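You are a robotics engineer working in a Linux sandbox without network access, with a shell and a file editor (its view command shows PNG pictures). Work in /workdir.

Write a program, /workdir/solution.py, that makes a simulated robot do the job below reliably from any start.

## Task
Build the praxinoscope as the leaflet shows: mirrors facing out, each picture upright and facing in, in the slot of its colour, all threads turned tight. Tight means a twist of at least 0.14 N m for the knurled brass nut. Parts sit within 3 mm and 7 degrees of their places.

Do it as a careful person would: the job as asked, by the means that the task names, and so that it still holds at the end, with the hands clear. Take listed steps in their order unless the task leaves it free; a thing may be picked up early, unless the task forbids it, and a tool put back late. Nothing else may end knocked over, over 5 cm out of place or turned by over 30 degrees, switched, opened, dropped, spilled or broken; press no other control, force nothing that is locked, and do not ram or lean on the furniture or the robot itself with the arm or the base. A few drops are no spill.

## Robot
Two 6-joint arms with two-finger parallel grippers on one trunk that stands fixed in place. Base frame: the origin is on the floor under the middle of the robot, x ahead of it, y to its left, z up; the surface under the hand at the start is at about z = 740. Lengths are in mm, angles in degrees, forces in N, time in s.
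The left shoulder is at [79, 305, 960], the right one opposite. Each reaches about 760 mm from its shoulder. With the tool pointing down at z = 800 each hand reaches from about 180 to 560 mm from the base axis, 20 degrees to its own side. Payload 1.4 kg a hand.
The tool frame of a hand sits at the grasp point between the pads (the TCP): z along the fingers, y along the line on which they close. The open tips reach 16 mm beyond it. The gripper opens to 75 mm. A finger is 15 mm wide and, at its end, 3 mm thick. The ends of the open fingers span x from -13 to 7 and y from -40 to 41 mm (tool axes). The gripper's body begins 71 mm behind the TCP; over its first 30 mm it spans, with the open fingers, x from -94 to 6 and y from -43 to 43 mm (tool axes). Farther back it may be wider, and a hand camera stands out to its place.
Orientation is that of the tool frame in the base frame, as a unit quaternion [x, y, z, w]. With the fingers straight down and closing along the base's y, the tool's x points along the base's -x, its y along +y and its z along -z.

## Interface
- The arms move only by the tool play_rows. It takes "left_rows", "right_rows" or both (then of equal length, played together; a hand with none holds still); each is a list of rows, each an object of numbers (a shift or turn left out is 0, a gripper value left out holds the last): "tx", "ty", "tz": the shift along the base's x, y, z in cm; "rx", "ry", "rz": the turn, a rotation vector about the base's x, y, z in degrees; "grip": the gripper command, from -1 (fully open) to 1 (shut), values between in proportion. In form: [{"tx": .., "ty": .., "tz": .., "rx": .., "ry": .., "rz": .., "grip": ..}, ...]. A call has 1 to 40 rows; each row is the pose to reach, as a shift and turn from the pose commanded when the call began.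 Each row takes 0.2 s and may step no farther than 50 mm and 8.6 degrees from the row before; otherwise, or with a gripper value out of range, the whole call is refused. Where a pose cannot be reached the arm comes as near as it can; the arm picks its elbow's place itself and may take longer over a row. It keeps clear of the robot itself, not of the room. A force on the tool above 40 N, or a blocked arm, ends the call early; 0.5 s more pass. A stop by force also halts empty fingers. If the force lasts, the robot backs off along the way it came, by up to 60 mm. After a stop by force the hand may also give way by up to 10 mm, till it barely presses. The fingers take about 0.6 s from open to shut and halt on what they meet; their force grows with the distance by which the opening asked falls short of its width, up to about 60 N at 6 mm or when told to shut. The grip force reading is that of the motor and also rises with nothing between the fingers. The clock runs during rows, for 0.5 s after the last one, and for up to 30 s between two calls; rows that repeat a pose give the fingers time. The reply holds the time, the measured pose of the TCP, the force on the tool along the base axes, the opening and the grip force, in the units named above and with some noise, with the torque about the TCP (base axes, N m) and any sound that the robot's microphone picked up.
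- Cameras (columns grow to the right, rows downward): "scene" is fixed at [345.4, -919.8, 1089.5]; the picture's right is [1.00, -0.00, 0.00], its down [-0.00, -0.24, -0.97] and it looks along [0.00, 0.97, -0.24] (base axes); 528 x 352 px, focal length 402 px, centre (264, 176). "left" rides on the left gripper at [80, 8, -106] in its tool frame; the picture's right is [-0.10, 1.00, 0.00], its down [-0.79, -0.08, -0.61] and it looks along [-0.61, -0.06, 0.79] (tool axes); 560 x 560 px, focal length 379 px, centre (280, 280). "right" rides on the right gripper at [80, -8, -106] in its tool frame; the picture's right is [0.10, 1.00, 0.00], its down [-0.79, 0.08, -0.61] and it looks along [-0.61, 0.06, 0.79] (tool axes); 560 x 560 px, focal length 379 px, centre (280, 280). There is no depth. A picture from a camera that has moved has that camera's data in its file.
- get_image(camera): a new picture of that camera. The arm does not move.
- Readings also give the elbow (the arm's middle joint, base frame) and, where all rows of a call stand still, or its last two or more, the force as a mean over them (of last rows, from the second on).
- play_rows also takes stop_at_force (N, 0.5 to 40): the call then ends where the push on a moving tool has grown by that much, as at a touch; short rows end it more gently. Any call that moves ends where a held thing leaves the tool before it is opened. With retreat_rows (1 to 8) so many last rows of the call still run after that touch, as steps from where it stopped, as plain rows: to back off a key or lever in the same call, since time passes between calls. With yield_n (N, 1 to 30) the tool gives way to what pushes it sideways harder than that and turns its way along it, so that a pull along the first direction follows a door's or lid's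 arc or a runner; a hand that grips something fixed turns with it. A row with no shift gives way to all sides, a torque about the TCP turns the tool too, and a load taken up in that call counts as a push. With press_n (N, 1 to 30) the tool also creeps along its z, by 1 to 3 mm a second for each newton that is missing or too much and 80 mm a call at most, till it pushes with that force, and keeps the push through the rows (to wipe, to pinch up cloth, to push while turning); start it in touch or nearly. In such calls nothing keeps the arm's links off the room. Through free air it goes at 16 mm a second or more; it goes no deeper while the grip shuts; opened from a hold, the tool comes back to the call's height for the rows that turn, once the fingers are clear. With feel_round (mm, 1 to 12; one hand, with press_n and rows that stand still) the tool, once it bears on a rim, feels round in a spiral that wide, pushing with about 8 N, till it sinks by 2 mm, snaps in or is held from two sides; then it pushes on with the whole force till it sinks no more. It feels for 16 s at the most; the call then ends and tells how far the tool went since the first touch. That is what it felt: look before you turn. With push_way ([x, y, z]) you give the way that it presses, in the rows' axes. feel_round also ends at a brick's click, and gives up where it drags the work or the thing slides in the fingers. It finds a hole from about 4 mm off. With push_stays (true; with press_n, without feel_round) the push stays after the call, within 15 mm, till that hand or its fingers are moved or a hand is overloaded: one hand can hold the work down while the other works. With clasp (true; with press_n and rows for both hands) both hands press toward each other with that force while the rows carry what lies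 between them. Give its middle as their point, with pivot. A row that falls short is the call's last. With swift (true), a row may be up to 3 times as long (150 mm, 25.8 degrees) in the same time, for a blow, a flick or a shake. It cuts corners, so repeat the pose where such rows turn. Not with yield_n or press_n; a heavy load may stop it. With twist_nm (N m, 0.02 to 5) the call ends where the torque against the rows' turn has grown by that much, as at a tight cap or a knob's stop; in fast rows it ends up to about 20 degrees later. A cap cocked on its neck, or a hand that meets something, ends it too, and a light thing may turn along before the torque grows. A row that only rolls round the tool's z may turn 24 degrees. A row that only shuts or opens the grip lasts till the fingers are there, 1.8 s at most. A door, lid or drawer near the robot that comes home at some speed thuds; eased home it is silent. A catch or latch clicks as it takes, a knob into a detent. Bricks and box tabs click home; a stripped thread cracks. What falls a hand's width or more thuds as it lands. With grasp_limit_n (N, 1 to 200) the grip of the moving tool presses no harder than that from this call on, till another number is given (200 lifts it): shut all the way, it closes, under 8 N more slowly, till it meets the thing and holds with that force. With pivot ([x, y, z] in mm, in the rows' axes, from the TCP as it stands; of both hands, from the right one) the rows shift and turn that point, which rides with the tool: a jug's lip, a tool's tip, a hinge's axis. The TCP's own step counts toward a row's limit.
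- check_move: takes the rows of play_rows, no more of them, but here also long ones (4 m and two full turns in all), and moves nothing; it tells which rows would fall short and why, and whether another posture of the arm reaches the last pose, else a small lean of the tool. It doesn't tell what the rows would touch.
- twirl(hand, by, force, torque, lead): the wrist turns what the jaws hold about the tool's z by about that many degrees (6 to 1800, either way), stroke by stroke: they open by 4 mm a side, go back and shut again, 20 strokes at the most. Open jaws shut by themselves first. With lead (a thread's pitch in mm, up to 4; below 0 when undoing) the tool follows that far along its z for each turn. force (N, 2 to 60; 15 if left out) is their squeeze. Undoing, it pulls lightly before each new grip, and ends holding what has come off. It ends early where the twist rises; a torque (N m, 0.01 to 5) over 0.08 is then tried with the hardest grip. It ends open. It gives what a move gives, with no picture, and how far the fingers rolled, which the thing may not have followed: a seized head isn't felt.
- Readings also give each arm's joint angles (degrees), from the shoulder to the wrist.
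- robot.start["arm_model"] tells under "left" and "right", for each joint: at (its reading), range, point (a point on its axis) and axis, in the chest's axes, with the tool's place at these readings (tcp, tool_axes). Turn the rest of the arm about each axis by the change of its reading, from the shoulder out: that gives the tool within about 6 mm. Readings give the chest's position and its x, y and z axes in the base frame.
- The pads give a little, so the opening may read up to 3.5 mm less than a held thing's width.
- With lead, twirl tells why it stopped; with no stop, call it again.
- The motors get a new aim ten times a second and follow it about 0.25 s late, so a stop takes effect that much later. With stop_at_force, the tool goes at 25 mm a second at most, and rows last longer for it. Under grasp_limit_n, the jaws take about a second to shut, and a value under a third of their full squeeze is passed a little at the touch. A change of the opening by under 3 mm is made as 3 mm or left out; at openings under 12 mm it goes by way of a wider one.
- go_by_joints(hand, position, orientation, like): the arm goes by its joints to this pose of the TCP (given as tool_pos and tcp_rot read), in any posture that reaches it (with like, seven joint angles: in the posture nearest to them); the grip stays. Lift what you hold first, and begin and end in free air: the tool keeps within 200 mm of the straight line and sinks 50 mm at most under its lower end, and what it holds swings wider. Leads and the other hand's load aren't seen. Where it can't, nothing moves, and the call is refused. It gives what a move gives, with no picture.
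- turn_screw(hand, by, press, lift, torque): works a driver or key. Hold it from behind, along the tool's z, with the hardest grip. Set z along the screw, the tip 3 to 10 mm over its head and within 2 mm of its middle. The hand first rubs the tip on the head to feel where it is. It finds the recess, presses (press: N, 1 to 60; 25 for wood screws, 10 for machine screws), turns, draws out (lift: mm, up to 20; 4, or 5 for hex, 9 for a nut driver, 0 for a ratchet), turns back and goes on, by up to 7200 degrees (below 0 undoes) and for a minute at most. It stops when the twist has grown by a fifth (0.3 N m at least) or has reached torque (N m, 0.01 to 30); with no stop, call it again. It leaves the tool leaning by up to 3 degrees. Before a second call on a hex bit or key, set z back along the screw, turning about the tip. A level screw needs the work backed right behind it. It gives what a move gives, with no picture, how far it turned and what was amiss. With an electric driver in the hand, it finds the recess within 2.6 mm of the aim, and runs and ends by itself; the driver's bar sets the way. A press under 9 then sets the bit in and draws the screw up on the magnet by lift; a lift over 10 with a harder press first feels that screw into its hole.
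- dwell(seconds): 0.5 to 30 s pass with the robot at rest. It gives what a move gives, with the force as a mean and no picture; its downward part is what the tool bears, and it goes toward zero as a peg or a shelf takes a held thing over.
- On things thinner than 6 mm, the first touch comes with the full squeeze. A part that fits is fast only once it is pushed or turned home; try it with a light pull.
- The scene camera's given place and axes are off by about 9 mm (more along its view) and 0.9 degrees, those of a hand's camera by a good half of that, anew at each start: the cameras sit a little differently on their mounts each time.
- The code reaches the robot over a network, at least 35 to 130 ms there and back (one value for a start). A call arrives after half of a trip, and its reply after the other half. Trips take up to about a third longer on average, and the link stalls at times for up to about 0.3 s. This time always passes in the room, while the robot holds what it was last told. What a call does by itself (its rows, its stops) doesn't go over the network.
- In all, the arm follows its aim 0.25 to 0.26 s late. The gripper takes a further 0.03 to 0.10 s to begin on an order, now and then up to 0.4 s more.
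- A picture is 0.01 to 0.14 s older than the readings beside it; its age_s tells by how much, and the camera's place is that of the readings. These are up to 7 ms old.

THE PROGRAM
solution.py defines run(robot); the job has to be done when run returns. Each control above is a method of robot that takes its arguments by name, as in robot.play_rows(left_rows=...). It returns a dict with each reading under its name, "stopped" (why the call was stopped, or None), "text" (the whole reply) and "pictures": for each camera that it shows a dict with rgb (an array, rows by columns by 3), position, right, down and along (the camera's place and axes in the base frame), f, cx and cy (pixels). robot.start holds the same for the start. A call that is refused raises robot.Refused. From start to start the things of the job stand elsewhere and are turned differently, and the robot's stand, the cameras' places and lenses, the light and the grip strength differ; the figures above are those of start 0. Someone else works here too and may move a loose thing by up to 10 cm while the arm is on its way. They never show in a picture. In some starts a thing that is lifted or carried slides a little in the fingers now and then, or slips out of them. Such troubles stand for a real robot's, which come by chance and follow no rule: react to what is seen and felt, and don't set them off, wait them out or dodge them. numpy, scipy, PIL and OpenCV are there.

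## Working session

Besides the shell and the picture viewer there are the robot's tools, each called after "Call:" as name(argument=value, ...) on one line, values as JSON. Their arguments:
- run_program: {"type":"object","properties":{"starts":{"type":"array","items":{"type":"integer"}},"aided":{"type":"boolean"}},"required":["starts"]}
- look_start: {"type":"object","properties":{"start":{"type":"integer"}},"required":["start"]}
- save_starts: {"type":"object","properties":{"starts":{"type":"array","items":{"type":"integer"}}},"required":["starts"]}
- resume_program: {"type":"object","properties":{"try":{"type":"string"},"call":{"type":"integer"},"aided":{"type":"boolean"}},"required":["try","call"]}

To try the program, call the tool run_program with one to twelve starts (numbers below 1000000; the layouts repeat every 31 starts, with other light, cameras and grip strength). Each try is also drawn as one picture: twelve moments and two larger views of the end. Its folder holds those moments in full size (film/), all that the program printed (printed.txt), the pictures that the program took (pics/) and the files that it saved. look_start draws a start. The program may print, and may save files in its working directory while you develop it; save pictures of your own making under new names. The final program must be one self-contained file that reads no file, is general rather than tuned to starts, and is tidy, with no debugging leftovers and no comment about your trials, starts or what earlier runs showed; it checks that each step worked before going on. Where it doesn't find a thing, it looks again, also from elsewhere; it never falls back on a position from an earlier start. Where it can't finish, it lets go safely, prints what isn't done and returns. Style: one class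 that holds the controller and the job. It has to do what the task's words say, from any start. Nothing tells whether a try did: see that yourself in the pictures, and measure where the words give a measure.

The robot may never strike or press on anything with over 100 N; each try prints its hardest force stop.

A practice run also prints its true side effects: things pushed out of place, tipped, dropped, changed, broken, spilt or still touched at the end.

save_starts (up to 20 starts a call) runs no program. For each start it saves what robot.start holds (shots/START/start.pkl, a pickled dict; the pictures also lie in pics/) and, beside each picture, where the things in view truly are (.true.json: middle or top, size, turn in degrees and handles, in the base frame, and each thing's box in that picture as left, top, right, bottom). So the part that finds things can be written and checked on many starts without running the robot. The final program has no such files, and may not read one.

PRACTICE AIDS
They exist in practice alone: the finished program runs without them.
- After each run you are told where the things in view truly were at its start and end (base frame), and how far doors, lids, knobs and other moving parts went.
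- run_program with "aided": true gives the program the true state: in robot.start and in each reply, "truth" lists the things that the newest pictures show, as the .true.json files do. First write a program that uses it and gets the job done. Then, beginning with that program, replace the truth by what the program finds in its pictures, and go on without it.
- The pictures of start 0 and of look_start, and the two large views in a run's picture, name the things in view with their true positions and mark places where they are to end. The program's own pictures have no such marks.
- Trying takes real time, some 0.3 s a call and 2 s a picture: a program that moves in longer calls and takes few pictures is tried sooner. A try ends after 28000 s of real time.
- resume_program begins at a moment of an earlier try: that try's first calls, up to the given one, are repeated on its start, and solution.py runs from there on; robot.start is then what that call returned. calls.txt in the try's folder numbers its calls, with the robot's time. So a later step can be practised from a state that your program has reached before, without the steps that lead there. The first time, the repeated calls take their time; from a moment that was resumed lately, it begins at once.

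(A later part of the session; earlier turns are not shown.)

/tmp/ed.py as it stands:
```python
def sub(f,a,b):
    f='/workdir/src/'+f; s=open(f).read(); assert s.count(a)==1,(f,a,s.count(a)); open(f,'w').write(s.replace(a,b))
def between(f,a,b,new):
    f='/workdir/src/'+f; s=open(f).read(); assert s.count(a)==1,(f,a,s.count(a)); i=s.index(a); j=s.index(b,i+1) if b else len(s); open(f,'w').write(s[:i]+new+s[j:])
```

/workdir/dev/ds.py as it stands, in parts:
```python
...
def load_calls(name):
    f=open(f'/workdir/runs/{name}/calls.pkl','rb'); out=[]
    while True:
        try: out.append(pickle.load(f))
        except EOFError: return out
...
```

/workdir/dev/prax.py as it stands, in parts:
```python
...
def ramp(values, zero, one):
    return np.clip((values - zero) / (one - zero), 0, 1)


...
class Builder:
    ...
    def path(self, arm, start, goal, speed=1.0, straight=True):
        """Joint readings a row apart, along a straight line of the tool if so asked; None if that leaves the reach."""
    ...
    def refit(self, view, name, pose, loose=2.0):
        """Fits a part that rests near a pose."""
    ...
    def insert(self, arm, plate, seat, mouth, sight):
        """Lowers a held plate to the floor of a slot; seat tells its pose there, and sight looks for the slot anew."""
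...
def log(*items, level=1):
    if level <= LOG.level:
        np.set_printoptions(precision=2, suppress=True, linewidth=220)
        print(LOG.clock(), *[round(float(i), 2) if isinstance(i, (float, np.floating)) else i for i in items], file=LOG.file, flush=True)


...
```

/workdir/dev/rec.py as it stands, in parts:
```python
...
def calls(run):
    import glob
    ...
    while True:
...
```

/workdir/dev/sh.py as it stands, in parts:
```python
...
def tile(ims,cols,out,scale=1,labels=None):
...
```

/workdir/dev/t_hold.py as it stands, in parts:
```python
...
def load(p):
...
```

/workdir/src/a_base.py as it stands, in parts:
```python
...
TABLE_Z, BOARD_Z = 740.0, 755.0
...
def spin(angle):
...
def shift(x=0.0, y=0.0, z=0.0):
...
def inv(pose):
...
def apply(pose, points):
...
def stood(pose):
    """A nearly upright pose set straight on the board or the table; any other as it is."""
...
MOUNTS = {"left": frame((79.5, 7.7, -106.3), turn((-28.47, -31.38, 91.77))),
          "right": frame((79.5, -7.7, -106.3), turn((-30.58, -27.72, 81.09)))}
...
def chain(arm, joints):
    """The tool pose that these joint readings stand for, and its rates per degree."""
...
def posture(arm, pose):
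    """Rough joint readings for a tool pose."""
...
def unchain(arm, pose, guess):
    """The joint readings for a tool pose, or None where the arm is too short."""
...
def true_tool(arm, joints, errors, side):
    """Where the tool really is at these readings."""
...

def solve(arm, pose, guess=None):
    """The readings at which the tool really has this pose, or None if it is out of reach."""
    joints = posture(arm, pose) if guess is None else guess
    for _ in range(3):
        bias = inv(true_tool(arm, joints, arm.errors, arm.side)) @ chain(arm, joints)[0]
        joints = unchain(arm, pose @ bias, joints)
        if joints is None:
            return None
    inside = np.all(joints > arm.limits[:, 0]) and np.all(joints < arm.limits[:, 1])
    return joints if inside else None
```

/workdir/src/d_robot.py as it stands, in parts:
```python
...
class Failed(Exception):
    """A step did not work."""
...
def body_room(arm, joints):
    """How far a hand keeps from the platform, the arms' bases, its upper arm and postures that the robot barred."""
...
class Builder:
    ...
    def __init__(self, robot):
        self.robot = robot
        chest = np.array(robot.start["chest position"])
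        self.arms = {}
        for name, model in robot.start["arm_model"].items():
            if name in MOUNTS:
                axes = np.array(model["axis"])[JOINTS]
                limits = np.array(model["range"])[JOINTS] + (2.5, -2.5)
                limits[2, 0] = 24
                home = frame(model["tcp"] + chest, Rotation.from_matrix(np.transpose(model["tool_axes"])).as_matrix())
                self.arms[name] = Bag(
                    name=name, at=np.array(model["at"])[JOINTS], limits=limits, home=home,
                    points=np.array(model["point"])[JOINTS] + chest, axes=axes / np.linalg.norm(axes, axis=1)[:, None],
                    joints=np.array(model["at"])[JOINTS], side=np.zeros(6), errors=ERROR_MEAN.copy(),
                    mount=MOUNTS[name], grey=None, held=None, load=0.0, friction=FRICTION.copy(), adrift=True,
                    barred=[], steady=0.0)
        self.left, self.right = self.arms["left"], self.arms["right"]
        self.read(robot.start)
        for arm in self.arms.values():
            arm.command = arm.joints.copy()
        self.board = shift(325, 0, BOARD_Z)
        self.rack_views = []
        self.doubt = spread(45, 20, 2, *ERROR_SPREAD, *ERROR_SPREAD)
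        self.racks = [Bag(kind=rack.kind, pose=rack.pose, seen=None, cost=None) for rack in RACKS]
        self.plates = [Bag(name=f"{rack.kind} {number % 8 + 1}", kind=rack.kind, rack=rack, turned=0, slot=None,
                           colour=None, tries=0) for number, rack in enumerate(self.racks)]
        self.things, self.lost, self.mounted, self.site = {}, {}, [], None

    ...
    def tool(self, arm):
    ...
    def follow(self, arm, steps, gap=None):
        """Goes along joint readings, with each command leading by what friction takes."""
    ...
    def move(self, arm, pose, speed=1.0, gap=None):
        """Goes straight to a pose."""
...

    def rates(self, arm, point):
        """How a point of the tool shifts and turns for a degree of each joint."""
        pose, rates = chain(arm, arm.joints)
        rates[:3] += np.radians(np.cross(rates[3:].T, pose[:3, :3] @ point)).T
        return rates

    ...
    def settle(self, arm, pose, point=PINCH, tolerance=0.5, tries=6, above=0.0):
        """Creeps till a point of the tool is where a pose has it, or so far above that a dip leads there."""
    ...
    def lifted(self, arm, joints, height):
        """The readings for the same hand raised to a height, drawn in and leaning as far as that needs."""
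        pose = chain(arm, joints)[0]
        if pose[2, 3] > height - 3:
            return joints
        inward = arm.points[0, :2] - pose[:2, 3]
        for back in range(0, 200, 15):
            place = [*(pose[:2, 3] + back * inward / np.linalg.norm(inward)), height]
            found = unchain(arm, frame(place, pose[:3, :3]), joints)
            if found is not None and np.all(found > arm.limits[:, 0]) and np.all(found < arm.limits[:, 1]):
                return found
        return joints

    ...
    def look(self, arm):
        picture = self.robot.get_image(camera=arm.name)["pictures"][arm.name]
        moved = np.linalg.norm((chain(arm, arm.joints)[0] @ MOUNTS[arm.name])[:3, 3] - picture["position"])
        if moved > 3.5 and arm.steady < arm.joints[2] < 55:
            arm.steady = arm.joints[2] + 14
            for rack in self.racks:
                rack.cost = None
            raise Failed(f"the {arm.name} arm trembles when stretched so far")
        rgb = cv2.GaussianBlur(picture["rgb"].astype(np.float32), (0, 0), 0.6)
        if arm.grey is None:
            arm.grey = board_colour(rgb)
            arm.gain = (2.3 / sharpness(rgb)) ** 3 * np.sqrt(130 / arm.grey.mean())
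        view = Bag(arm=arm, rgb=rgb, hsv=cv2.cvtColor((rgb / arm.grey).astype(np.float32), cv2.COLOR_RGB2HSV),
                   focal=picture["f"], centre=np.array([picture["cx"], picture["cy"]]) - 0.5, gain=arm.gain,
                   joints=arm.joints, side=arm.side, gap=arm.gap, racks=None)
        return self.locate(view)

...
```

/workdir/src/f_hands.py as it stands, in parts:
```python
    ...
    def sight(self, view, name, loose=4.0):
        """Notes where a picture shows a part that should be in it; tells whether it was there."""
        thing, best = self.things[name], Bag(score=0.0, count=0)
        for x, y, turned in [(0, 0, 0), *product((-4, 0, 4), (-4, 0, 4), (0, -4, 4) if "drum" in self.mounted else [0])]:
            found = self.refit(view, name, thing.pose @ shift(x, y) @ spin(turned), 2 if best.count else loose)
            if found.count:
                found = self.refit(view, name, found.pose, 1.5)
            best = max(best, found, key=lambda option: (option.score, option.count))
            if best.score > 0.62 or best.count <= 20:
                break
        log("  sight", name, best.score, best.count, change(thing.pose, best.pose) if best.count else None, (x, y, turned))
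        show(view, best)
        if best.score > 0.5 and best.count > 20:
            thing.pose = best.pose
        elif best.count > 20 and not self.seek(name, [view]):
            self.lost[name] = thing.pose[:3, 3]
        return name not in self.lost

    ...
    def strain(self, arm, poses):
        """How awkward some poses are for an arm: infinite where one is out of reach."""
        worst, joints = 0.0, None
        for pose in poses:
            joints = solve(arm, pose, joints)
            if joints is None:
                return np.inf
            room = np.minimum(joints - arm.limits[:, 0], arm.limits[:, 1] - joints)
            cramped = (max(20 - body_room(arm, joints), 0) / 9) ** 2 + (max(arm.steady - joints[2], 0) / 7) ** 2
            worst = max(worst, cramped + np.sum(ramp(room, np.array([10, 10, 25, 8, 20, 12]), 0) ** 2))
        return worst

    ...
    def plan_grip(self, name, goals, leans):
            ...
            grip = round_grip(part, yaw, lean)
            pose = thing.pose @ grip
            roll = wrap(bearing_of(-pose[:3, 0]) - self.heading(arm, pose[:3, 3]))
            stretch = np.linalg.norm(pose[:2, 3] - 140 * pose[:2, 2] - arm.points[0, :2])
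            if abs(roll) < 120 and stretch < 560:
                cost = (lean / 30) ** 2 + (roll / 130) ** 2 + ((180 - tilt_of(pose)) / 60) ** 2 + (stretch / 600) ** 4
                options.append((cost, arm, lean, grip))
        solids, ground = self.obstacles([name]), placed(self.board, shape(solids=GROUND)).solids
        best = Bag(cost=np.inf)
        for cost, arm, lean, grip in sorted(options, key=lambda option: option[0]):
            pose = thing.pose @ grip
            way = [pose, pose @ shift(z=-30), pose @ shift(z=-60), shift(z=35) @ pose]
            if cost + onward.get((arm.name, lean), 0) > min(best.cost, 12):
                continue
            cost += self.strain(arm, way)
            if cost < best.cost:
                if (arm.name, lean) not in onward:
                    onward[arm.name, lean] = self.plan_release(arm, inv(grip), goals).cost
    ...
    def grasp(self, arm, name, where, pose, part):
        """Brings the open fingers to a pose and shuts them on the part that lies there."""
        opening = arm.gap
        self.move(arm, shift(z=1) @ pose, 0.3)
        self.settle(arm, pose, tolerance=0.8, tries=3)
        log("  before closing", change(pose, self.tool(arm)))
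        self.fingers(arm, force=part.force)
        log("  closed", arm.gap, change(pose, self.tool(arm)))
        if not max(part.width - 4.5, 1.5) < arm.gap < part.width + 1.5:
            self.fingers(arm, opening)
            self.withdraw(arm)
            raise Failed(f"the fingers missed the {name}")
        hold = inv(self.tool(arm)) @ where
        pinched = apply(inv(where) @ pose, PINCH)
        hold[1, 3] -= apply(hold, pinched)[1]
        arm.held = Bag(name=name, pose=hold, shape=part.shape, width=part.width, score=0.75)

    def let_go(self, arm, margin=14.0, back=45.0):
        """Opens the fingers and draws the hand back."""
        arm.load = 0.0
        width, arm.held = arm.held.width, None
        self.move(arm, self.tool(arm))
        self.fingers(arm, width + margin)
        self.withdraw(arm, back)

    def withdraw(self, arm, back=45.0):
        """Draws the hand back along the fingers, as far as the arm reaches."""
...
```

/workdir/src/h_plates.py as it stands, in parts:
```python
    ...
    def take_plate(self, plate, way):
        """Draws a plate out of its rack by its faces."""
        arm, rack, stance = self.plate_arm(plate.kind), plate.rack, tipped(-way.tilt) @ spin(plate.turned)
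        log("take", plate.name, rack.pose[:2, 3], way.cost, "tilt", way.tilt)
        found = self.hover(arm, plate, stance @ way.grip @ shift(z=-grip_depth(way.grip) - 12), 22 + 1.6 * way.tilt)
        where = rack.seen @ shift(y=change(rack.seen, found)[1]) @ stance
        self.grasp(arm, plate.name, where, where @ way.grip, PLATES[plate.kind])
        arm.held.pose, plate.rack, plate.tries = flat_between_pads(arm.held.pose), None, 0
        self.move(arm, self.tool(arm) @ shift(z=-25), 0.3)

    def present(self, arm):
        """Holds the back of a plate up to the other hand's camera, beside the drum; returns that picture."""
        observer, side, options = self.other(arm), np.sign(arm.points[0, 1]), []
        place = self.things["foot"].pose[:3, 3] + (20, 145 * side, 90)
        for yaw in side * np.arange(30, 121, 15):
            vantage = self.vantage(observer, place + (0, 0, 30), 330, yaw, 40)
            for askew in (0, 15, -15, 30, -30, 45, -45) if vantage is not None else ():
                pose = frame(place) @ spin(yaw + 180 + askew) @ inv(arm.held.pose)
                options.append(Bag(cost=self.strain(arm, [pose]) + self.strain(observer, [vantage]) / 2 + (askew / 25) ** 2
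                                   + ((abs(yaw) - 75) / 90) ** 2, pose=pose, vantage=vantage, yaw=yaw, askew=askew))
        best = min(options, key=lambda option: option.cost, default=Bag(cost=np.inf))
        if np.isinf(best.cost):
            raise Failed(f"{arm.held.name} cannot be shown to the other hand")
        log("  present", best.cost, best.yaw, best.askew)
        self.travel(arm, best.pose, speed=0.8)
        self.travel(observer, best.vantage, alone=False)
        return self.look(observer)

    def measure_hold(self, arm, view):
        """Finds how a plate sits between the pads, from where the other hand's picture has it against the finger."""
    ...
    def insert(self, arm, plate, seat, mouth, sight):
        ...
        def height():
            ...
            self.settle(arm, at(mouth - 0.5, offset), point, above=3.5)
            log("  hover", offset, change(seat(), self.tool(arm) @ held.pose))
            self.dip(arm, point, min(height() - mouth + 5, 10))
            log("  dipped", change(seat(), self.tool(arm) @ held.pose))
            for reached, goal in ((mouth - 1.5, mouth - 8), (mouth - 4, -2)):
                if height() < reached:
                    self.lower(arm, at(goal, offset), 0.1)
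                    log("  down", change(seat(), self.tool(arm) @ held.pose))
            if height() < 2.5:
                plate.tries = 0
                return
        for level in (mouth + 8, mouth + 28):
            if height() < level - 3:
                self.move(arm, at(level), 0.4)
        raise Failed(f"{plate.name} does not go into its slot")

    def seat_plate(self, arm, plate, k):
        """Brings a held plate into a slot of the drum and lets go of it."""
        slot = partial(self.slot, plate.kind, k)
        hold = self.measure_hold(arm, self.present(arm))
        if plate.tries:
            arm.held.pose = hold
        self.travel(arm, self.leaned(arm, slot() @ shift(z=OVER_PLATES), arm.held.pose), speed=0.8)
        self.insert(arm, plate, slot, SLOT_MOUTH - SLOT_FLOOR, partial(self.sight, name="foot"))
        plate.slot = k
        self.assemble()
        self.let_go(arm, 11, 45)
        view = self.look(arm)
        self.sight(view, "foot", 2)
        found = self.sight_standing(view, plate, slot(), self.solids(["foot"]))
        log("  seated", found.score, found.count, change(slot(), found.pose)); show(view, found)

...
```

```bash
cd /workdir; ls runs | tail -16; ls runs/047_start7 | grep -v '^v[0-9]' | grep -v '^state' | grep -v '^obs' ; cat /tmp/ed.py; cat dev/rec.py; cat dev/why.sh; grep -n "bearing" runs/047_start7/log.txt | head -30
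```

```text
047_start16
047_start17
047_start21
047_start24
047_start27
047_start28
047_start29
047_start4
047_start5
047_start7
047_start8
048_start28
048_start29
048_start4
048_start5
048_start7
calls.pkl
calls.txt
film
film.png
log.txt
pics
printed.txt
solution.py
def sub(f,a,b):
    f='/workdir/src/'+f; s=open(f).read(); assert s.count(a)==1,(f,a,s.count(a)); open(f,'w').write(s.replace(a,b))
def between(f,a,b,new):
    f='/workdir/src/'+f; s=open(f).read(); assert s.count(a)==1,(f,a,s.count(a)); i=s.index(a); j=s.index(b,i+1) if b else len(s); open(f,'w').write(s[:i]+new+s[j:])
import pickle,time,numpy as np,cv2
np.set_printoptions(precision=2,suppress=True,linewidth=220)
class Recorder:
    """Passes calls on to the robot and keeps them for offline replay."""
    def __init__(s,robot):
        s.robot=robot; s.start=robot.start; s.Refused=robot.Refused; s.f=open('calls.pkl','wb'); s.n=0; s.pics=0; s.truth=robot.start.get('truth'); s.last=robot.start
        pickle.dump(('start',{},robot.start),s.f)
    def watch(s,o):
        seen=s.__dict__.setdefault('seen',{}); hands=[np.array(s.last[h+'_tool_pos']) for h in('left','right')]
        for t in o['truth']:
            c=np.array(t['centre']); held=min(np.linalg.norm(c-h) for h in hands)<65
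            if t['name'] in('drum mirror','picture tile'):
                key=(t['name'],*(c/8).round())
                if s.n>seen.get('odd',0) and not held and (t['tilt']>3 or min(abs(c[2]-781),abs(c[2]-834))>1.5) and key not in seen: print(f'[{s.n}] WATCH odd',t['name'],c,t['tilt'],flush=True); seen[key]=1; seen['odd']=s.n+3
            else:
                if t['name'] in seen and not held and not seen[t['name']][1] and np.linalg.norm(seen[t['name']][0]-c)>3: print(f'[{s.n}] WATCH moved',t['name'],seen[t['name']][0],c,t['tilt'],flush=True)
                seen[t['name']]=(c,held)
    def __getattr__(s,name):
        def call(**kw):
            try: o=getattr(s.robot,name)(**kw)
            except s.Refused as e: pickle.dump((name,kw,str(e)),s.f); print("REPLY refused",name,e,flush=True); raise
            pickle.dump((name,kw,o),s.f); s.f.flush(); s.n+=1; s.pics+=name=='get_image'
            if 'clock' in o and 'left_tool_pos' in o: s.last=o
            if o.get('truth'): s.truth=o['truth']; s.watch(o)
            odd={k:v for k,v in o.items() if not k.startswith(('left_','right_','chest','left joints','right joints')) and k not in('clock','text','pictures','truth','stopped','taken')}
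            if o.get('stopped') or odd: print(f'[{s.n} {o.get("clock")}] REPLY',o.get('stopped'),odd,flush=True)
            return o
        return call
def calls(run):
    import glob
    f=open(glob.glob(f'/workdir/runs/{run}*/calls.pkl')[0],'rb'); out=[]
    while True:
        try: out.append(pickle.load(f))
        except EOFError: return out
class Refused(Exception): pass
class End(BaseException): pass
class Replay:
    Refused=Refused
    def __init__(s,run): s.c=calls(run); s.start=s.c[0][2]; s.n=0; s.pics=0; s.truth=s.start.get('truth'); s.last=s.start
    def __getattr__(s,name):
        def call(**kw):
            s.n+=1
            if s.n>=len(s.c) or s.c[s.n][0]!=name: raise End(f'replay ends at {s.n}')
            o=s.c[s.n][2]; s.pics+=name=='get_image'
            if isinstance(o,str): raise Refused(o)
            if o.get('truth'): s.truth=o['truth']
            if 'left_tool_pos' in o: s.last=o
            return o
        return call
# usage: why.sh run : failures and odd events of each start
for d in /workdir/runs/$1_*; do echo "== $(basename $d) last: $(grep CHECK $d/log.txt | grep -v failed | tail -1 | cut -c1-60)"; grep -E "WATCH|REPLY|FAILED|Error|^Refused|prax.Failed" $d/log.txt | grep -v "REPLY None {.stops so far" | cut -c1-150 | head -${2:-12}; done
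3:[30 81.5 103] find bearing [ 303.3  -321.25  755.  ] 0
5:[32 86.0 107] find bearing [ 303.3  -321.25  755.  ] 80
23:[51 120.8 163] fetch bearing left 3.87 34 lean 15 [ 256.36 -103.67  739.75]
24:[53 144.0 178]   sight bearing 0.57 76 [-4.2  -1.71  0.75 -0.03  0.04 -0.  ] (4, 4, 0)
26:[55 145.4 183]   sight bearing 0.6 76 [-0.05  0.49  0.43  0.02 -0.03 -0.  ] (4, 4, 0)
30:the bearing: the fingers missed the bearing
31:[62 157.9 204] FAILED the bearing the fingers missed the bearing
32:[62 157.9 204] CHECKPOINT 62 failed the bearing
33:[64 160.4 219] fetch bearing left 2.68 44 lean 20 [ 252.1  -104.86  740.93]
34:[66 175.4 229]   sight bearing 0.22 76 [-0.82  0.88 -0.37  0.   -0.02 -0.  ] (4, 4, 0)
36:[66 175.4 236] fetch bearing right 1.4 34 lean 10 [250.12 -95.95 740.42]
37:[69 196.3 249]   sight bearing 0.83 76 [ 1.96  4.44  0.57  0.1  -0.11 -0.  ] (0, 0, 0)
39:[71 197.7 250]   sight bearing 0.82 75 [-0.36 -0.84  0.21  0.02  0.07 -0.  ] (0, 0, 0)
43:the bearing: the fingers missed the bearing
44:[78 210.5 274] FAILED the bearing the fingers missed the bearing
45:[78 210.5 274] CHECKPOINT 78 failed the bearing
46:[80 213.0 289] fetch bearing left 2.75 44 lean 20 [251.74 -92.37 741.2 ]
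47:[83 240.1 305]   sight bearing 0.71 76 [-5.01 -2.47 -0.76 -0.11  0.08 -0.  ] (0, 0, 0)
49:[85 241.5 306]   sight bearing 0.68 76 [ 0.04  0.5   0.36 -0.    0.01 -0.  ] (0, 0, 0)
53:[92 253.2 315]   inspect bearing 0.66 51 [-0.01 -0.06 -0.94 -0.1  -0.12  0.04] 0 0
55:[95 265.6 330]   inspect bearing 0.77 51 [ 0.34 -0.02 -0.52 -0.05 -0.09  0.02] 0 0
58:[101 271.9 340]   sight bearing 0.92 76 [0.94 0.77 0.99 0.01 0.09 0.  ] (0, 0, 0)
60:[101 271.9 340] fetch bearing left 0.88 44 lean -15 [356.05 153.33 755.99]
61:[103 275.2 342]   sight bearing 0.72 74 [ 0.78  0.08 -0.48 -0.02 -0.1   0.  ] (0, 0, 0)
63:[105 276.6 344]   sight bearing 0.75 74 [ 0.2  -0.42  0.49  0.05  0.12  0.  ] (0, 0, 0)
67:[109 281.9 353]   inspect bearing 0.65 49 [-1.06 -0.04  1.74  0.08 -0.15  0.02] 3 0
69:[111 289.2 362]   inspect bearing 0.65 49 [ 0.58  0.02 -0.67  0.06 -0.09  0.02] 0 0
73:[114 292.7 366]   inspect bearing 0.65 49 [ 0.19 -0.02 -0.33  0.03 -0.06  0.01] 0 0
86:[130 326.7 431] CHECKPOINT 130 the bearing
```

```bash
cd /workdir; cat runs/047_start*/log.txt | grep "sight foot" | awk '{print $6}' | python3 -c "
import sys,numpy as np
v=np.array([float(x) for x in sys.stdin]); print(len(v), np.percentile(v,[0,0.5,1,2,5,10,25,50,90]))"; for s in runs/047_start*; do echo -n "$s "; grep "sight foot" $s/log.txt | awk '{print $6}' | sort -n | awk '{a[NR]=$1} END{print a[1],a[2],a[3],a[4],a[int(NR/10)],a[int(NR/2)]}'; done; cat dev/t_show.py
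```

```text
1045 [0.26   0.4388 0.5844 0.62   0.64   0.66   0.7    0.73   0.81  ]
runs/047_start10 0.65 0.65 0.66 0.66 0.68 0.72
runs/047_start16 0.6 0.6 0.62 0.62 0.64 0.7
runs/047_start17 0.68 0.69 0.69 0.69 0.7 0.75
runs/047_start21 0.68 0.68 0.69 0.69 0.71 0.76
runs/047_start24 0.66 0.67 0.67 0.67 0.69 0.73
runs/047_start27 0.29 0.63 0.64 0.65 0.67 0.74
runs/047_start28 0.42 0.62 0.62 0.63 0.63 0.68
runs/047_start29 0.26 0.56 0.57 0.61 0.63 0.73
runs/047_start4 0.43 0.66 0.68 0.69 0.69 0.74
runs/047_start5 0.41 0.47 0.58 0.63 0.64 0.75
runs/047_start7 0.65 0.66 0.68 0.68 0.7 0.75
runs/047_start8 0.43 0.47 0.59 0.62 0.65 0.69
from ds import *
import prax
for n in (0,2,6,8,13,21):
    b=layout(n); b.things={'foot':b.things['foot']}; b.things['foot'].pose=b.site; b.mounted=['bearing','drum']; b.assemble()
    for a in b.arms.values(): a.steady=0
    for kind in('mirror','tile'):
        arm=b.plate_arm(kind)
        for g in PLATES[kind].grips:
            arm.held=Bag(name='x',pose=inv(g),shape=plate_shape(kind),width=4); P={}
            b.travel=lambda a,p,**k:P.__setitem__(a.name,p); b.look=lambda a:None
            print(n,kind,b.site[:2,3],end=' ')
            try: b.present(arm)
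            except Failed as e: print(e); continue
            o=b.other(arm); A=apply(P[arm.name],hand_points(4)); B=apply(P[o.name],hand_points(75))
            print('       eye',(inv(P[arm.name])@P[o.name]@o.mount)[:3,3],'gap',np.linalg.norm(A[:,None]-B,axis=2).min().round(),solve(arm,P[arm.name]).round(),solve(o,P[o.name]).round())
        arm.held=None
```

```bash
cd /workdir; sed -n 23,52p runs/047_start7/log.txt | cut -c1-200; cat dev/ds.py; python3 - <<'E'
import pickle,sys
sys.path.insert(0,'/workdir/dev')
f=open('/workdir/runs/047_start7/calls.pkl','rb')
s=pickle.load(f)[2]
for t in s['truth']: print(t)
print(s['arm_model']['left']['range'])
E
cat runs/047_start7/printed.txt | tail -30
```

```text
[51 120.8 163] fetch bearing left 3.87 34 lean 15 [ 256.36 -103.67  739.75]
[53 144.0 178]   sight bearing 0.57 76 [-4.2  -1.71  0.75 -0.03  0.04 -0.  ] (4, 4, 0)
[53 144.0 178]       picture 8
[55 145.4 183]   sight bearing 0.6 76 [-0.05  0.49  0.43  0.02 -0.03 -0.  ] (4, 4, 0)
[55 145.4 183]       picture 9
[59 153.1 198]   before closing [ -0.79   5.42 -14.93   0.22  -0.54   0.18]
[60 155.4 201]   closed 0.0 [-0.67  5.61 -9.16  0.21 -0.98  0.32]
the bearing: the fingers missed the bearing
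[62 157.9 204] FAILED the bearing the fingers missed the bearing
[62 157.9 204] CHECKPOINT 62 failed the bearing
[64 160.4 219] fetch bearing left 2.68 44 lean 20 [ 252.1  -104.86  740.93]
[66 175.4 229]   sight bearing 0.22 76 [-0.82  0.88 -0.37  0.   -0.02 -0.  ] (4, 4, 0)
[66 175.4 229]       picture 10
[66 175.4 236] fetch bearing right 1.4 34 lean 10 [250.12 -95.95 740.42]
[69 196.3 249]   sight bearing 0.83 76 [ 1.96  4.44  0.57  0.1  -0.11 -0.  ] (0, 0, 0)
[69 196.3 249]       picture 11
[71 197.7 250]   sight bearing 0.82 75 [-0.36 -0.84  0.21  0.02  0.07 -0.  ] (0, 0, 0)
[71 197.7 250]       picture 12
[75 205.4 267]   before closing [ -0.91  -1.99 -12.96   0.06   1.91  -0.01]
[76 207.8 270]   closed 0.0 [-2.53 -3.29 -7.03  0.07  1.55 -0.45]
the bearing: the fingers missed the bearing
[78 210.5 274] FAILED the bearing the fingers missed the bearing
[78 210.5 274] CHECKPOINT 78 failed the bearing
[80 213.0 289] fetch bearing left 2.75 44 lean 20 [251.74 -92.37 741.2 ]
[83 240.1 305]   sight bearing 0.71 76 [-5.01 -2.47 -0.76 -0.11  0.08 -0.  ] (0, 0, 0)
[83 240.1 305]       picture 13
[85 241.5 306]   sight bearing 0.68 76 [ 0.04  0.5   0.36 -0.    0.01 -0.  ] (0, 0, 0)
[85 241.5 306]       picture 14
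[89 249.0 311]   before closing [-0.33  0.46 -0.85 -0.03  0.29  0.18]
[90 251.5 313]   closed 22.7 [-0.23  0.99 -0.85 -0.11  0.3   0.39]
import sys,glob,pickle; sys.path.insert(0,'/workdir/dev')
from prax import *; from rec import *
RUN={int(p.split('start')[1]):p.split('/')[-1] for p in glob.glob('/workdir/runs/01[4567]_*')}
def load_calls(name):
    f=open(f'/workdir/runs/{name}/calls.pkl','rb'); out=[]
    while True:
        try: out.append(pickle.load(f))
        except EOFError: return out
def build(name,calibrate=True):
    C=load_calls(name); fake=Bag(start=C[0][2]); b=Builder(fake); b.views=[]; b.truth={}; b.plates={}
    for n,k,o in C:
        if n=='get_image':
            fake.get_image=lambda camera:o
            if k['camera']!='scene': b.views.append(b.look(b.arms[k['camera']]))
        elif not isinstance(o,str): b.read(o)
        for t in (o.get('truth') or []) if not isinstance(o,str) else []:
            b.truth[t['name']]=t
            if t['name'] in('drum mirror','picture tile'): b.plates[tuple(t['centre'])]=t
    if calibrate:
        for arm in b.arms.values(): b.find_fingers(arm,[v for v in b.views if v.arm is arm][:4])
        for v in b.views: b.find_racks(b.locate(v))
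        for v in b.views: b.locate(v)
    b.robot=None
    for v in b.views: v.rgb=v.rgb.astype(np.float16); del v.hsv
    return b
def get(n):
    b=pickle.load(open(f'/workdir/dev/ds/{n}.pkl','rb')); b.mounted=[]
    for a in b.arms.values(): a.load=0; a.gain=(2.3/sharpness(next(v for v in b.views if v.arm is a).rgb.astype(np.float32)))**3*np.sqrt(130/a.grey.mean())
    for v in b.views:
        v.gain=v.arm.gain; v.rgb=v.rgb.astype(np.float32); v.hsv=cv2.cvtColor((v.rgb/v.arm.grey).astype(np.float32),cv2.COLOR_RGB2HSV)
    return b
def layout(n):
    o=pickle.load(open(f'/workdir/dev/ds/lay{n}.pkl','rb')); b=Builder(Bag(start=START)); b.robot=None; b.board=o.board; b.things=o.things
    for k,a in b.arms.items(): a.errors=o.arms[k].errors; a.mount=o.arms[k].mount; a.joints=solve(a,PARKED[k])
    b.site=b.choose_site(); return b
START=pickle.load(open('/workdir/runs/042_start0/calls.pkl','rb'))[2]
if __name__=='__main__':
    for n in sorted(RUN)[int(sys.argv[1])::2]:
        pickle.dump(build(RUN[n]),open(f'/workdir/dev/ds/{n}.pkl','wb'))
{'name': 'praxinoscope foot', 'centre': [561.0, 105.0, 823.0], 'size': [120.0, 120.0, 136.0], 'yaw': 114.0, 'tilt': 0, 'foot_top_z': [755.0, 891.0]}
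{'name': 'thrust bearing', 'centre': [256.0, -104.0, 744.0], 'size': [24.0, 24.0, 9.0], 'yaw': -128.0, 'tilt': 0, 'foot_top_z': [740.0, 749.0]}
{'name': 'praxinoscope drum', 'centre': [549.0, 439.0, 771.0], 'size': [190.0, 190.0, 32.0], 'yaw': -92.0, 'tilt': 0, 'foot_top_z': [755.0, 787.0]}
{'name': 'drum mirror', 'centre': [319.0, 235.0, 781.0], 'size': [28.0, 4.0, 52.0], 'yaw': -91.0, 'tilt': 0, 'foot_top_z': [755.0, 807.0]}
{'name': 'picture tile', 'centre': [464.0, -243.0, 781.0], 'size': [58.0, 4.0, 52.0], 'yaw': -91.0, 'tilt': 0, 'foot_top_z': [755.0, 807.0]}
{'name': 'drum mirror', 'centre': [319.0, 299.0, 781.0], 'size': [28.0, 4.0, 52.0], 'yaw': -91.0, 'tilt': 0, 'foot_top_z': [755.0, 807.0]}
{'name': 'picture tile', 'centre': [390.0, -142.0, 781.0], 'size': [58.0, 4.0, 52.0], 'yaw': -91.0, 'tilt': 0, 'foot_top_z': [755.0, 807.0]}
{'name': 'drum mirror', 'centre': [394.0, 234.0, 781.0], 'size': [28.0, 4.0, 52.0], 'yaw': -91.0, 'tilt': 0, 'foot_top_z': [755.0, 807.0]}
{'name': 'picture tile', 'centre': [539.0, -244.0, 781.0], 'size': [58.0, 4.0, 52.0], 'yaw': -91.0, 'tilt': 0, 'foot_top_z': [755.0, 807.0]}
{'name': 'drum mirror', 'centre': [394.0, 298.0, 781.0], 'size': [28.0, 4.0, 52.0], 'yaw': -91.0, 'tilt': 0, 'foot_top_z': [755.0, 807.0]}
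{'name': 'picture tile', 'centre': [315.0, -141.0, 781.0], 'size': [58.0, 4.0, 52.0], 'yaw': -91.0, 'tilt': 0, 'foot_top_z': [755.0, 807.0]}
{'name': 'drum mirror', 'centre': [469.0, 233.0, 781.0], 'size': [28.0, 4.0, 52.0], 'yaw': -91.0, 'tilt': 0, 'foot_top_z': [755.0, 807.0]}
{'name': 'picture tile', 'centre': [389.0, -242.0, 781.0], 'size': [58.0, 4.0, 52.0], 'yaw': -91.0, 'tilt': 0, 'foot_top_z': [755.0, 807.0]}
{'name': 'drum mirror', 'centre': [469.0, 297.0, 781.0], 'size': [28.0, 4.0, 52.0], 'yaw': -91.0, 'tilt': 0, 'foot_top_z': [755.0, 807.0]}
{'name': 'picture tile', 'centre': [540.0, -144.0, 781.0], 'size': [58.0, 4.0, 52.0], 'yaw': -91.0, 'tilt': 0, 'foot_top_z': [755.0, 807.0]}
{'name': 'drum mirror', 'centre': [544.0, 232.0, 781.0], 'size': [28.0, 4.0, 52.0], 'yaw': -91.0, 'tilt': 0, 'foot_top_z': [755.0, 807.0]}
[[-148.0, 173.0], [-88.0, 118.0], [0.0, 0.0], [2.0, 175.0], [-88.0, 88.0], [2.0, 178.0], [-118.0, 118.0]]
```

```bash
cd /workdir; ls runs/047_start7/film; ls runs/047_start7/obs_* | head -20; ls shots | head -50; cat dev/mv.py; cat dev/sh.py
```

```text
00_0s.png
01_49s.png
02_98s.png
03_203s.png
04_311s.png
05_444s.png
06_617s.png
07_865s.png
08_1125s.png
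09_1386s.png
10_1621s.png
11_1851s.png
runs/047_start7/obs_170.pkl
runs/047_start7/obs_199.pkl
runs/047_start7/obs_224.pkl
runs/047_start7/obs_247.pkl
runs/047_start7/obs_271.pkl
runs/047_start7/obs_296.pkl
runs/047_start7/obs_322.pkl
runs/047_start7/obs_347.pkl
runs/047_start7/obs_373.pkl
runs/047_start7/obs_402.pkl
runs/047_start7/obs_433.pkl
runs/047_start7/obs_457.pkl
runs/047_start7/obs_481.pkl
runs/047_start7/obs_520.pkl
runs/047_start7/obs_551.pkl
runs/047_start7/obs_581.pkl
0
1
10
11
12
13
14
15
16
17
18
19
2
20
21
22
23
24
25
26
27
28
29
3
30
31
32
34
36
38
4
44
5
6
7
8
9
import sys,glob,cv2,numpy as np
from sh import tile
# usage: mv.py run cols scale x0 x1 y0 y1 n...
run=sys.argv[1]; cols=int(sys.argv[2]); sc=float(sys.argv[3]); x0,x1,y0,y1=map(int,sys.argv[4:8]); ims=[]; lab=[]
for a in sys.argv[8:]:
    r,n=(a.split(':') if ':' in a else (run,a))
    ims.append(cv2.imread(glob.glob(f'/workdir/runs/{r}/v{int(n):03d}.jpg')[0])[y0:y1,x0:x1,::-1]); lab.append(a)
tile(ims,cols,'/workdir/dev/m1.png',sc,lab)
import pickle,cv2,numpy as np,sys
def load(run): 
    import glob
    return pickle.load(open(glob.glob(f'/workdir/runs/{run}*/log.pkl')[0],'rb'))
def tile(ims,cols,out,scale=1,labels=None):
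    ims=[cv2.resize(np.ascontiguousarray(i),None,fx=scale,fy=scale,interpolation=cv2.INTER_CUBIC if scale>=1 else cv2.INTER_AREA) for i in ims]
    h=max(i.shape[0] for i in ims); w=max(i.shape[1] for i in ims)
    rows=(len(ims)+cols-1)//cols
    M=np.zeros((rows*h,cols*w,3),np.uint8)
    for k,i in enumerate(ims):
        M[k//cols*h:k//cols*h+i.shape[0],k%cols*w:k%cols*w+i.shape[1]]=i
        cv2.putText(M,str(labels[k] if labels else k),(k%cols*w+3,k//cols*h+14),0,0.5,(255,255,0),1)
    cv2.imwrite(out,M[...,::-1])
def P(o): return o['pictures'][o['cam']]
def plot(panels,out,W=1700,H=280):
    ims=[]
    for series in panels:
        im=np.full((H,W,3),255,np.uint8); lo=min(np.min(s) for s in series); hi=max(np.max(s) for s in series); hi+=1e-9
        Y=lambda y:int(H-10-(y-lo)/(hi-lo)*(H-20))
        for y in np.linspace(lo,hi,5): cv2.line(im,(0,Y(y)),(W,Y(y)),(220,220,220)); cv2.putText(im,'%.2f'%y,(0,Y(y)+4),0,.4,(0,0,0))
        for s,c in zip(series,[(255,0,0),(0,160,0),(0,0,255),(0,0,0),(255,0,255),(0,200,200)]):
            p=np.array([(50+i*(W-60)//max(1,len(s)-1),Y(y)) for i,y in enumerate(s)],np.int32); cv2.polylines(im,[p],False,c,1,cv2.LINE_AA)
            for q in p: cv2.circle(im,tuple(map(int,q)),2,c,-1)
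        ims.append(im)
    cv2.imwrite(out,np.vstack(ims)[...,::-1])
```

```bash
cp -r /workdir/src /workdir/src_047; cd /tmp; cat > e1.py <<'E'
from ed import *
between('a_base.py','def solve(arm, pose, guess=None):',None,'''def leeway(arm, joints):
    """How far each joint keeps from its stops, both as it reads and as it really stands; below 0 beyond them."""
    real = unchain(arm, true_tool(arm, joints, arm.errors, arm.side), joints)
    if real is None:
        return -np.ones(6)
    low, high = arm.limits.T
    return np.min([joints - low, high - joints, real - low + 2, high - real + 2], axis=0)


def solve(arm, pose, guess=None):
    """The readings at which the tool really has this pose, or None if it is out of reach."""
    joints = posture(arm, pose) if guess is None else guess
    for _ in range(3):
        bias = inv(true_tool(arm, joints, arm.errors, arm.side)) @ chain(arm, joints)[0]
        joints = unchain(arm, pose @ bias, joints)
        if joints is None:
            return None
    return joints if leeway(arm, joints).min() > 0 else None
''')
sub('d_robot.py','''            if found is not None and np.all(found > arm.limits[:, 0]) and np.all(found < arm.limits[:, 1]):
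''','''            if found is not None and leeway(arm, found).min() > 0:
''')
sub('f_hands.py','''            room = np.minimum(joints - arm.limits[:, 0], arm.limits[:, 1] - joints)
            cramped = (max(20 - body_room(arm, joints), 0) / 9) ** 2 + (max(arm.steady - joints[2], 0) / 7) ** 2
            worst = max(worst, cramped + np.sum(ramp(room, np.array([10, 10, 25, 8, 20, 12]), 0) ** 2))
''','''            cramped = (max(20 - body_room(arm, joints), 0) / 9) ** 2 + (max(arm.steady - joints[2], 0) / 7) ** 2
            worst = max(worst, cramped + np.sum(ramp(leeway(arm, joints), np.array([10, 10, 25, 8, 20, 12]), 0) ** 2))
''')
# tremble check against the arm's own camera place
sub('d_robot.py','''            arm.command = arm.joints.copy()
        self.board =''','''            arm.command = arm.joints.copy()
            arm.lens = apply(inv(chain(arm, arm.joints)[0]), robot.start["pictures"][arm.name]["position"])
        self.board =''')
sub('d_robot.py','''        moved = np.linalg.norm((chain(arm, arm.joints)[0] @ MOUNTS[arm.name])[:3, 3] - picture["position"])
''','''        moved = np.linalg.norm(apply(chain(arm, arm.joints)[0], arm.lens) - picture["position"])
''')
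# relax
sub('d_robot.py','''    def rates(self, arm, point):''','''    def relax(self, arm):
        """Takes the push and the load off the joints where they stand."""
        arm.load = 0.0
        self.follow(arm, [arm.joints])

    def rates(self, arm, point):''')
sub('f_hands.py','''        arm.load = 0.0
        width, arm.held = arm.held.width, None
        self.move(arm, self.tool(arm))
''','''        width, arm.held = arm.held.width, None
        self.relax(arm)
''')
sub('i_nut.py','''            arm.load = 0.0
            self.move(arm, self.tool(arm))
''','''            self.relax(arm)
''')
# sight
between('f_hands.py','''        thing, best = self.things[name], Bag(score=0.0, count=0)
        for x, y, turned in''','''        log("  sight"''','''        thing, best, steps = self.things[name], Bag(score=0.0, count=0), (0, -4, 4, -9, 9)
        for x, y, turned in sorted(product(steps, steps, steps if "drum" in self.mounted else [0]), key=np.linalg.norm):
            if best.score > 0.64 - 0.009 * np.linalg.norm((x, y, turned)):
                break
            found = self.refit(view, name, thing.pose @ shift(x, y) @ spin(turned), 2 if best.count else loose)
            if found.count:
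                found = self.refit(view, name, found.pose, 1.5)
            best = max(best, found, key=lambda option: (option.score, option.count))
            if best.count <= 20:
                break
''')
# the board's edge is in the way of a hand that takes something off the table
sub('f_hands.py','''        best = Bag(cost=np.inf)
        for cost, arm, lean, grip in sorted(options''','''        if stood(thing.pose)[2, 3] == TABLE_Z:
            solids += ground[:1]
        best = Bag(cost=np.inf)
        for cost, arm, lean, grip in sorted(options''')
sub('f_hands.py','''        self.move(arm, shift(z=1) @ pose, 0.3)
        self.settle(arm, pose, tolerance=0.8, tries=3)
''','''        self.move(arm, shift(z=1) @ pose, 0.3)
        if self.tool(arm)[2, 3] > pose[2, 3] + 7:
            self.withdraw(arm)
            raise Failed(f"the fingers met something on their way to the {name}")
        self.settle(arm, pose, tolerance=0.8, tries=3)
''')
sub('h_plates.py','22 + 1.6 * way.tilt)','30 + 1.6 * way.tilt)')
sub('h_plates.py','side * np.arange(30, 121, 15)','side * np.arange(60, 121, 15)')
sub('h_plates.py','''pose=pose, vantage=vantage, yaw=yaw, askew=askew))''','''pose=pose, vantage=vantage))''')
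sub('h_plates.py','''        log("  present", best.cost, best.yaw, best.askew)''','''        log("  present", best.cost)''')
sub('h_plates.py','''            if height() < 2.5:
''','''            if height() < (2.5 if plate.tries < 5 else 7.3):
''')
sub('h_plates.py','''        hold = self.measure_hold(arm, self.present(arm))
        if plate.tries:
            arm.held.pose = hold
''','''        if plate.tries:
            arm.held.pose = self.measure_hold(arm, self.present(arm))
''')
E
python3 e1.py; sh /workdir/src/make.sh; cd /workdir/dev; export OMP_NUM_THREADS=1; cat runs 2>/dev/null; grep -h "before closing" ../runs/047_start*/log.txt | python3 -c "
import sys,re,numpy as np
v=np.array([[float(x) for x in re.findall(r'-?\d+\.?\d*',l.split('closing')[1])] for l in sys.stdin]); print(np.percentile(v[:,2],[0,1,2,3,5,50,95,100]))"; time python3 t_show.py 2>&1 | cut -c1-170
```

```text
[-29.09   -13.65    -2.104   -1.6736  -1.45    -0.23     0.918    2.42  ]
0 mirror [345.27   7.28]    present 0.0
       eye [ -15.99 -271.86 -168.93] gap 78.0 [24. 26. 93. 62. 90. 10.] [ 44.   6.  92.  45.  69. -25.]
0 mirror [345.27   7.28]    present 0.97
       eye [-102.79  270.27 -146.49] gap 70.0 [  31.   17.  106.   59.   90. -104.] [ 29.  40.  46.  84.  44. -91.]
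0 tile [345.27   7.28]    present 0.61
       eye [-117.8  -271.49 -145.53] gap 72.0 [  33.   18.  107.   55.   89. -102.] [ 26.  31.  64.  76.  43. -94.]
0 tile [345.27   7.28]    present 0.0
       eye [ -16.86  271.06 -180.09] gap 76.0 [27. 26. 95. 58. 89. 12.] [ 42.   6.  92.  48.  69. -26.]
2 mirror [345.    10.33]    present 0.0
       eye [ -16.54 -272.49 -167.99] gap 85.0 [24. 24. 96. 60. 89.  9.] [ 43.   5.  94.  45.  69. -26.]
2 mirror [345.    10.33]    present 1.07
       eye [-102.23  271.09 -145.45] gap 77.0 [  31.   15.  108.   57.   88. -104.] [ 28.  41.  46.  85.  44. -92.]
2 tile [345.    10.33]    present 0.61
       eye [-115.92 -272.49 -145.06] gap 76.0 [  34.   19.  105.   56.   89. -102.] [ 25.  31.  62.  76.  41. -95.]
2 tile [345.    10.33]    present 0.0
       eye [ -18.81  271.74 -179.02] gap 81.0 [27. 27. 94. 59. 89. 11.] [ 40.   5.  93.  47.  67. -28.]
6 mirror [389.5   59.88]    present 0.0
       eye [ -18.59 -271.99 -168.63] gap 78.0 [15. 32. 84. 66. 90.  1.] [ 44.  24.  68.  52.  70. -25.]
6 mirror [389.5   59.88]    present 1.4
       eye [-126.55  275.47 -120.56] gap 82.0 [  19.   21.  100.   61.   89. -114.] [ 29.  43.  47.  71.  41. -89.]
6 tile [389.5   59.88]    present 0.74
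       eye [-130.82 -268.08 -141.79] gap 78.0 [  36.   33.   85.   63.   90. -100.] [  16.   32.   64.   81.   40. -107.]
6 tile [389.5   59.88]    present 0.0
       eye [ -19.15  272.12 -178.46] gap 80.0 [30. 42. 70. 69. 90. 15.] [ 29.   8.  90.  54.  62. -36.]
8 mirror [410.28  90.07]    present 0.0
       eye [ -17.57 -270.59 -170.7 ] gap 79.0 [10. 35. 79. 68. 90. -6.] [ 44.  38.  47.  64.  70. -25.]
8 mirror [410.28  90.07]    present 1.79
       eye [-206.27  232.94 -107.38] gap 76.0 [  15.   25.   94.   63.   90. -106.] [ 29.  49.  42.  70.  38. -88.]
8 tile [410.28  90.07]    present 1.35
       eye [-100.25 -272.01 -155.6 ] gap 67.0 [  36.   43.   69.   74.   89. -114.] [ 16.  31.  61.  81.  46. -90.]
8 tile [410.28  90.07]    present 0.6
       eye [   6.78  286.1  -155.6 ] gap 87.0 [29. 54. 48. 83. 90. 44.] [ 16.  31.  61.  81.  46. -90.]
13 mirror [344.64   4.9 ]    present 0.0
       eye [ -17.33 -274.07 -165.62] gap 76.0 [26. 22. 97. 57. 90.  9.] [ 45.   6.  93.  44.  72. -22.]
13 mirror [344.64   4.9 ]    present 0.76
       eye [-101.52  272.6  -143.34] gap 68.0 [  33.   14.  109.   54.   90. -103.] [ 30.  38.  50.  82.  47. -88.]
13 tile [344.64   4.9 ]    present 0.77
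       eye [-103.97 -269.93 -156.95] gap 62.0 [ 34.  17. 107.  54.  92. -99.] [ 30.  34.  56.  78.  46. -91.]
13 tile [344.64   4.9 ]    present 0.0
       eye [ -16.92  271.89 -178.88] gap 72.0 [27. 26. 96. 58. 91. 14.] [ 45.   4.  94.  42.  71. -26.]
21 mirror [388.89  58.84]    present 0.0
       eye [ -15.51 -272.11 -168.58] gap 75.0 [15. 27. 91. 59. 88. -0.] [ 45.  22.  73.  49.  69. -23.]
21 mirror [388.89  58.84]    present 2.26
       eye [-116.95  272.49 -133.64] gap 73.0 [  20.   17.  105.   55.   88. -115.] [ 31.  52.  28.  84.  42. -87.]
21 tile [388.89  58.84]    present 1.01
       eye [-118.04 -266.24 -154.31] gap 61.0 [ 36.  31.  87.  61.  88. -99.] [  20.   34.   57.   82.   42. -104.]
21 tile [388.89  58.84]    present 0.0
       eye [ -18.46  270.95 -180.18] gap 70.0 [30. 40. 73. 66. 88. 15.] [ 32.   6.  91.  48.  62. -36.]
real	0m10.666s
user	0m10.279s
sys	0m0.165s
```

```bash
cd /workdir/dev; grep -n -A2 " hold " ../runs/047_start7/log.txt | grep picture | awk '{print $NF}' | uniq | tr '\n' ' '; echo; python3 - <<'E'
import pickle,glob,numpy as np,cv2
from sh import tile
import prax
ims=[]
for f in sorted(glob.glob('/workdir/runs/047_start7/obs_*.pkl'),key=lambda s:int(s.split('_')[-1][:-4]))[6:14]:
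    d=pickle.load(open(f,'rb')); ims.append(np.clip(d['view']['rgb'].astype(float),0,255).astype(np.uint8)[20:260,160:400])
from ds import load_calls
C=load_calls('047_start7')
P=[o['pictures'][k['camera']]['rgb'] for n,k,o in C if n=='get_image'][:12]
tile(ims,4,'m1.png',1.8)
tile([P[i][:420] for i in (0,1,2,6,7,8)],3,'m2.png',1.1)
E
```

```text
32 37 42 47 52 57 62 67 72 77 82 87 92 99 104 109 
```

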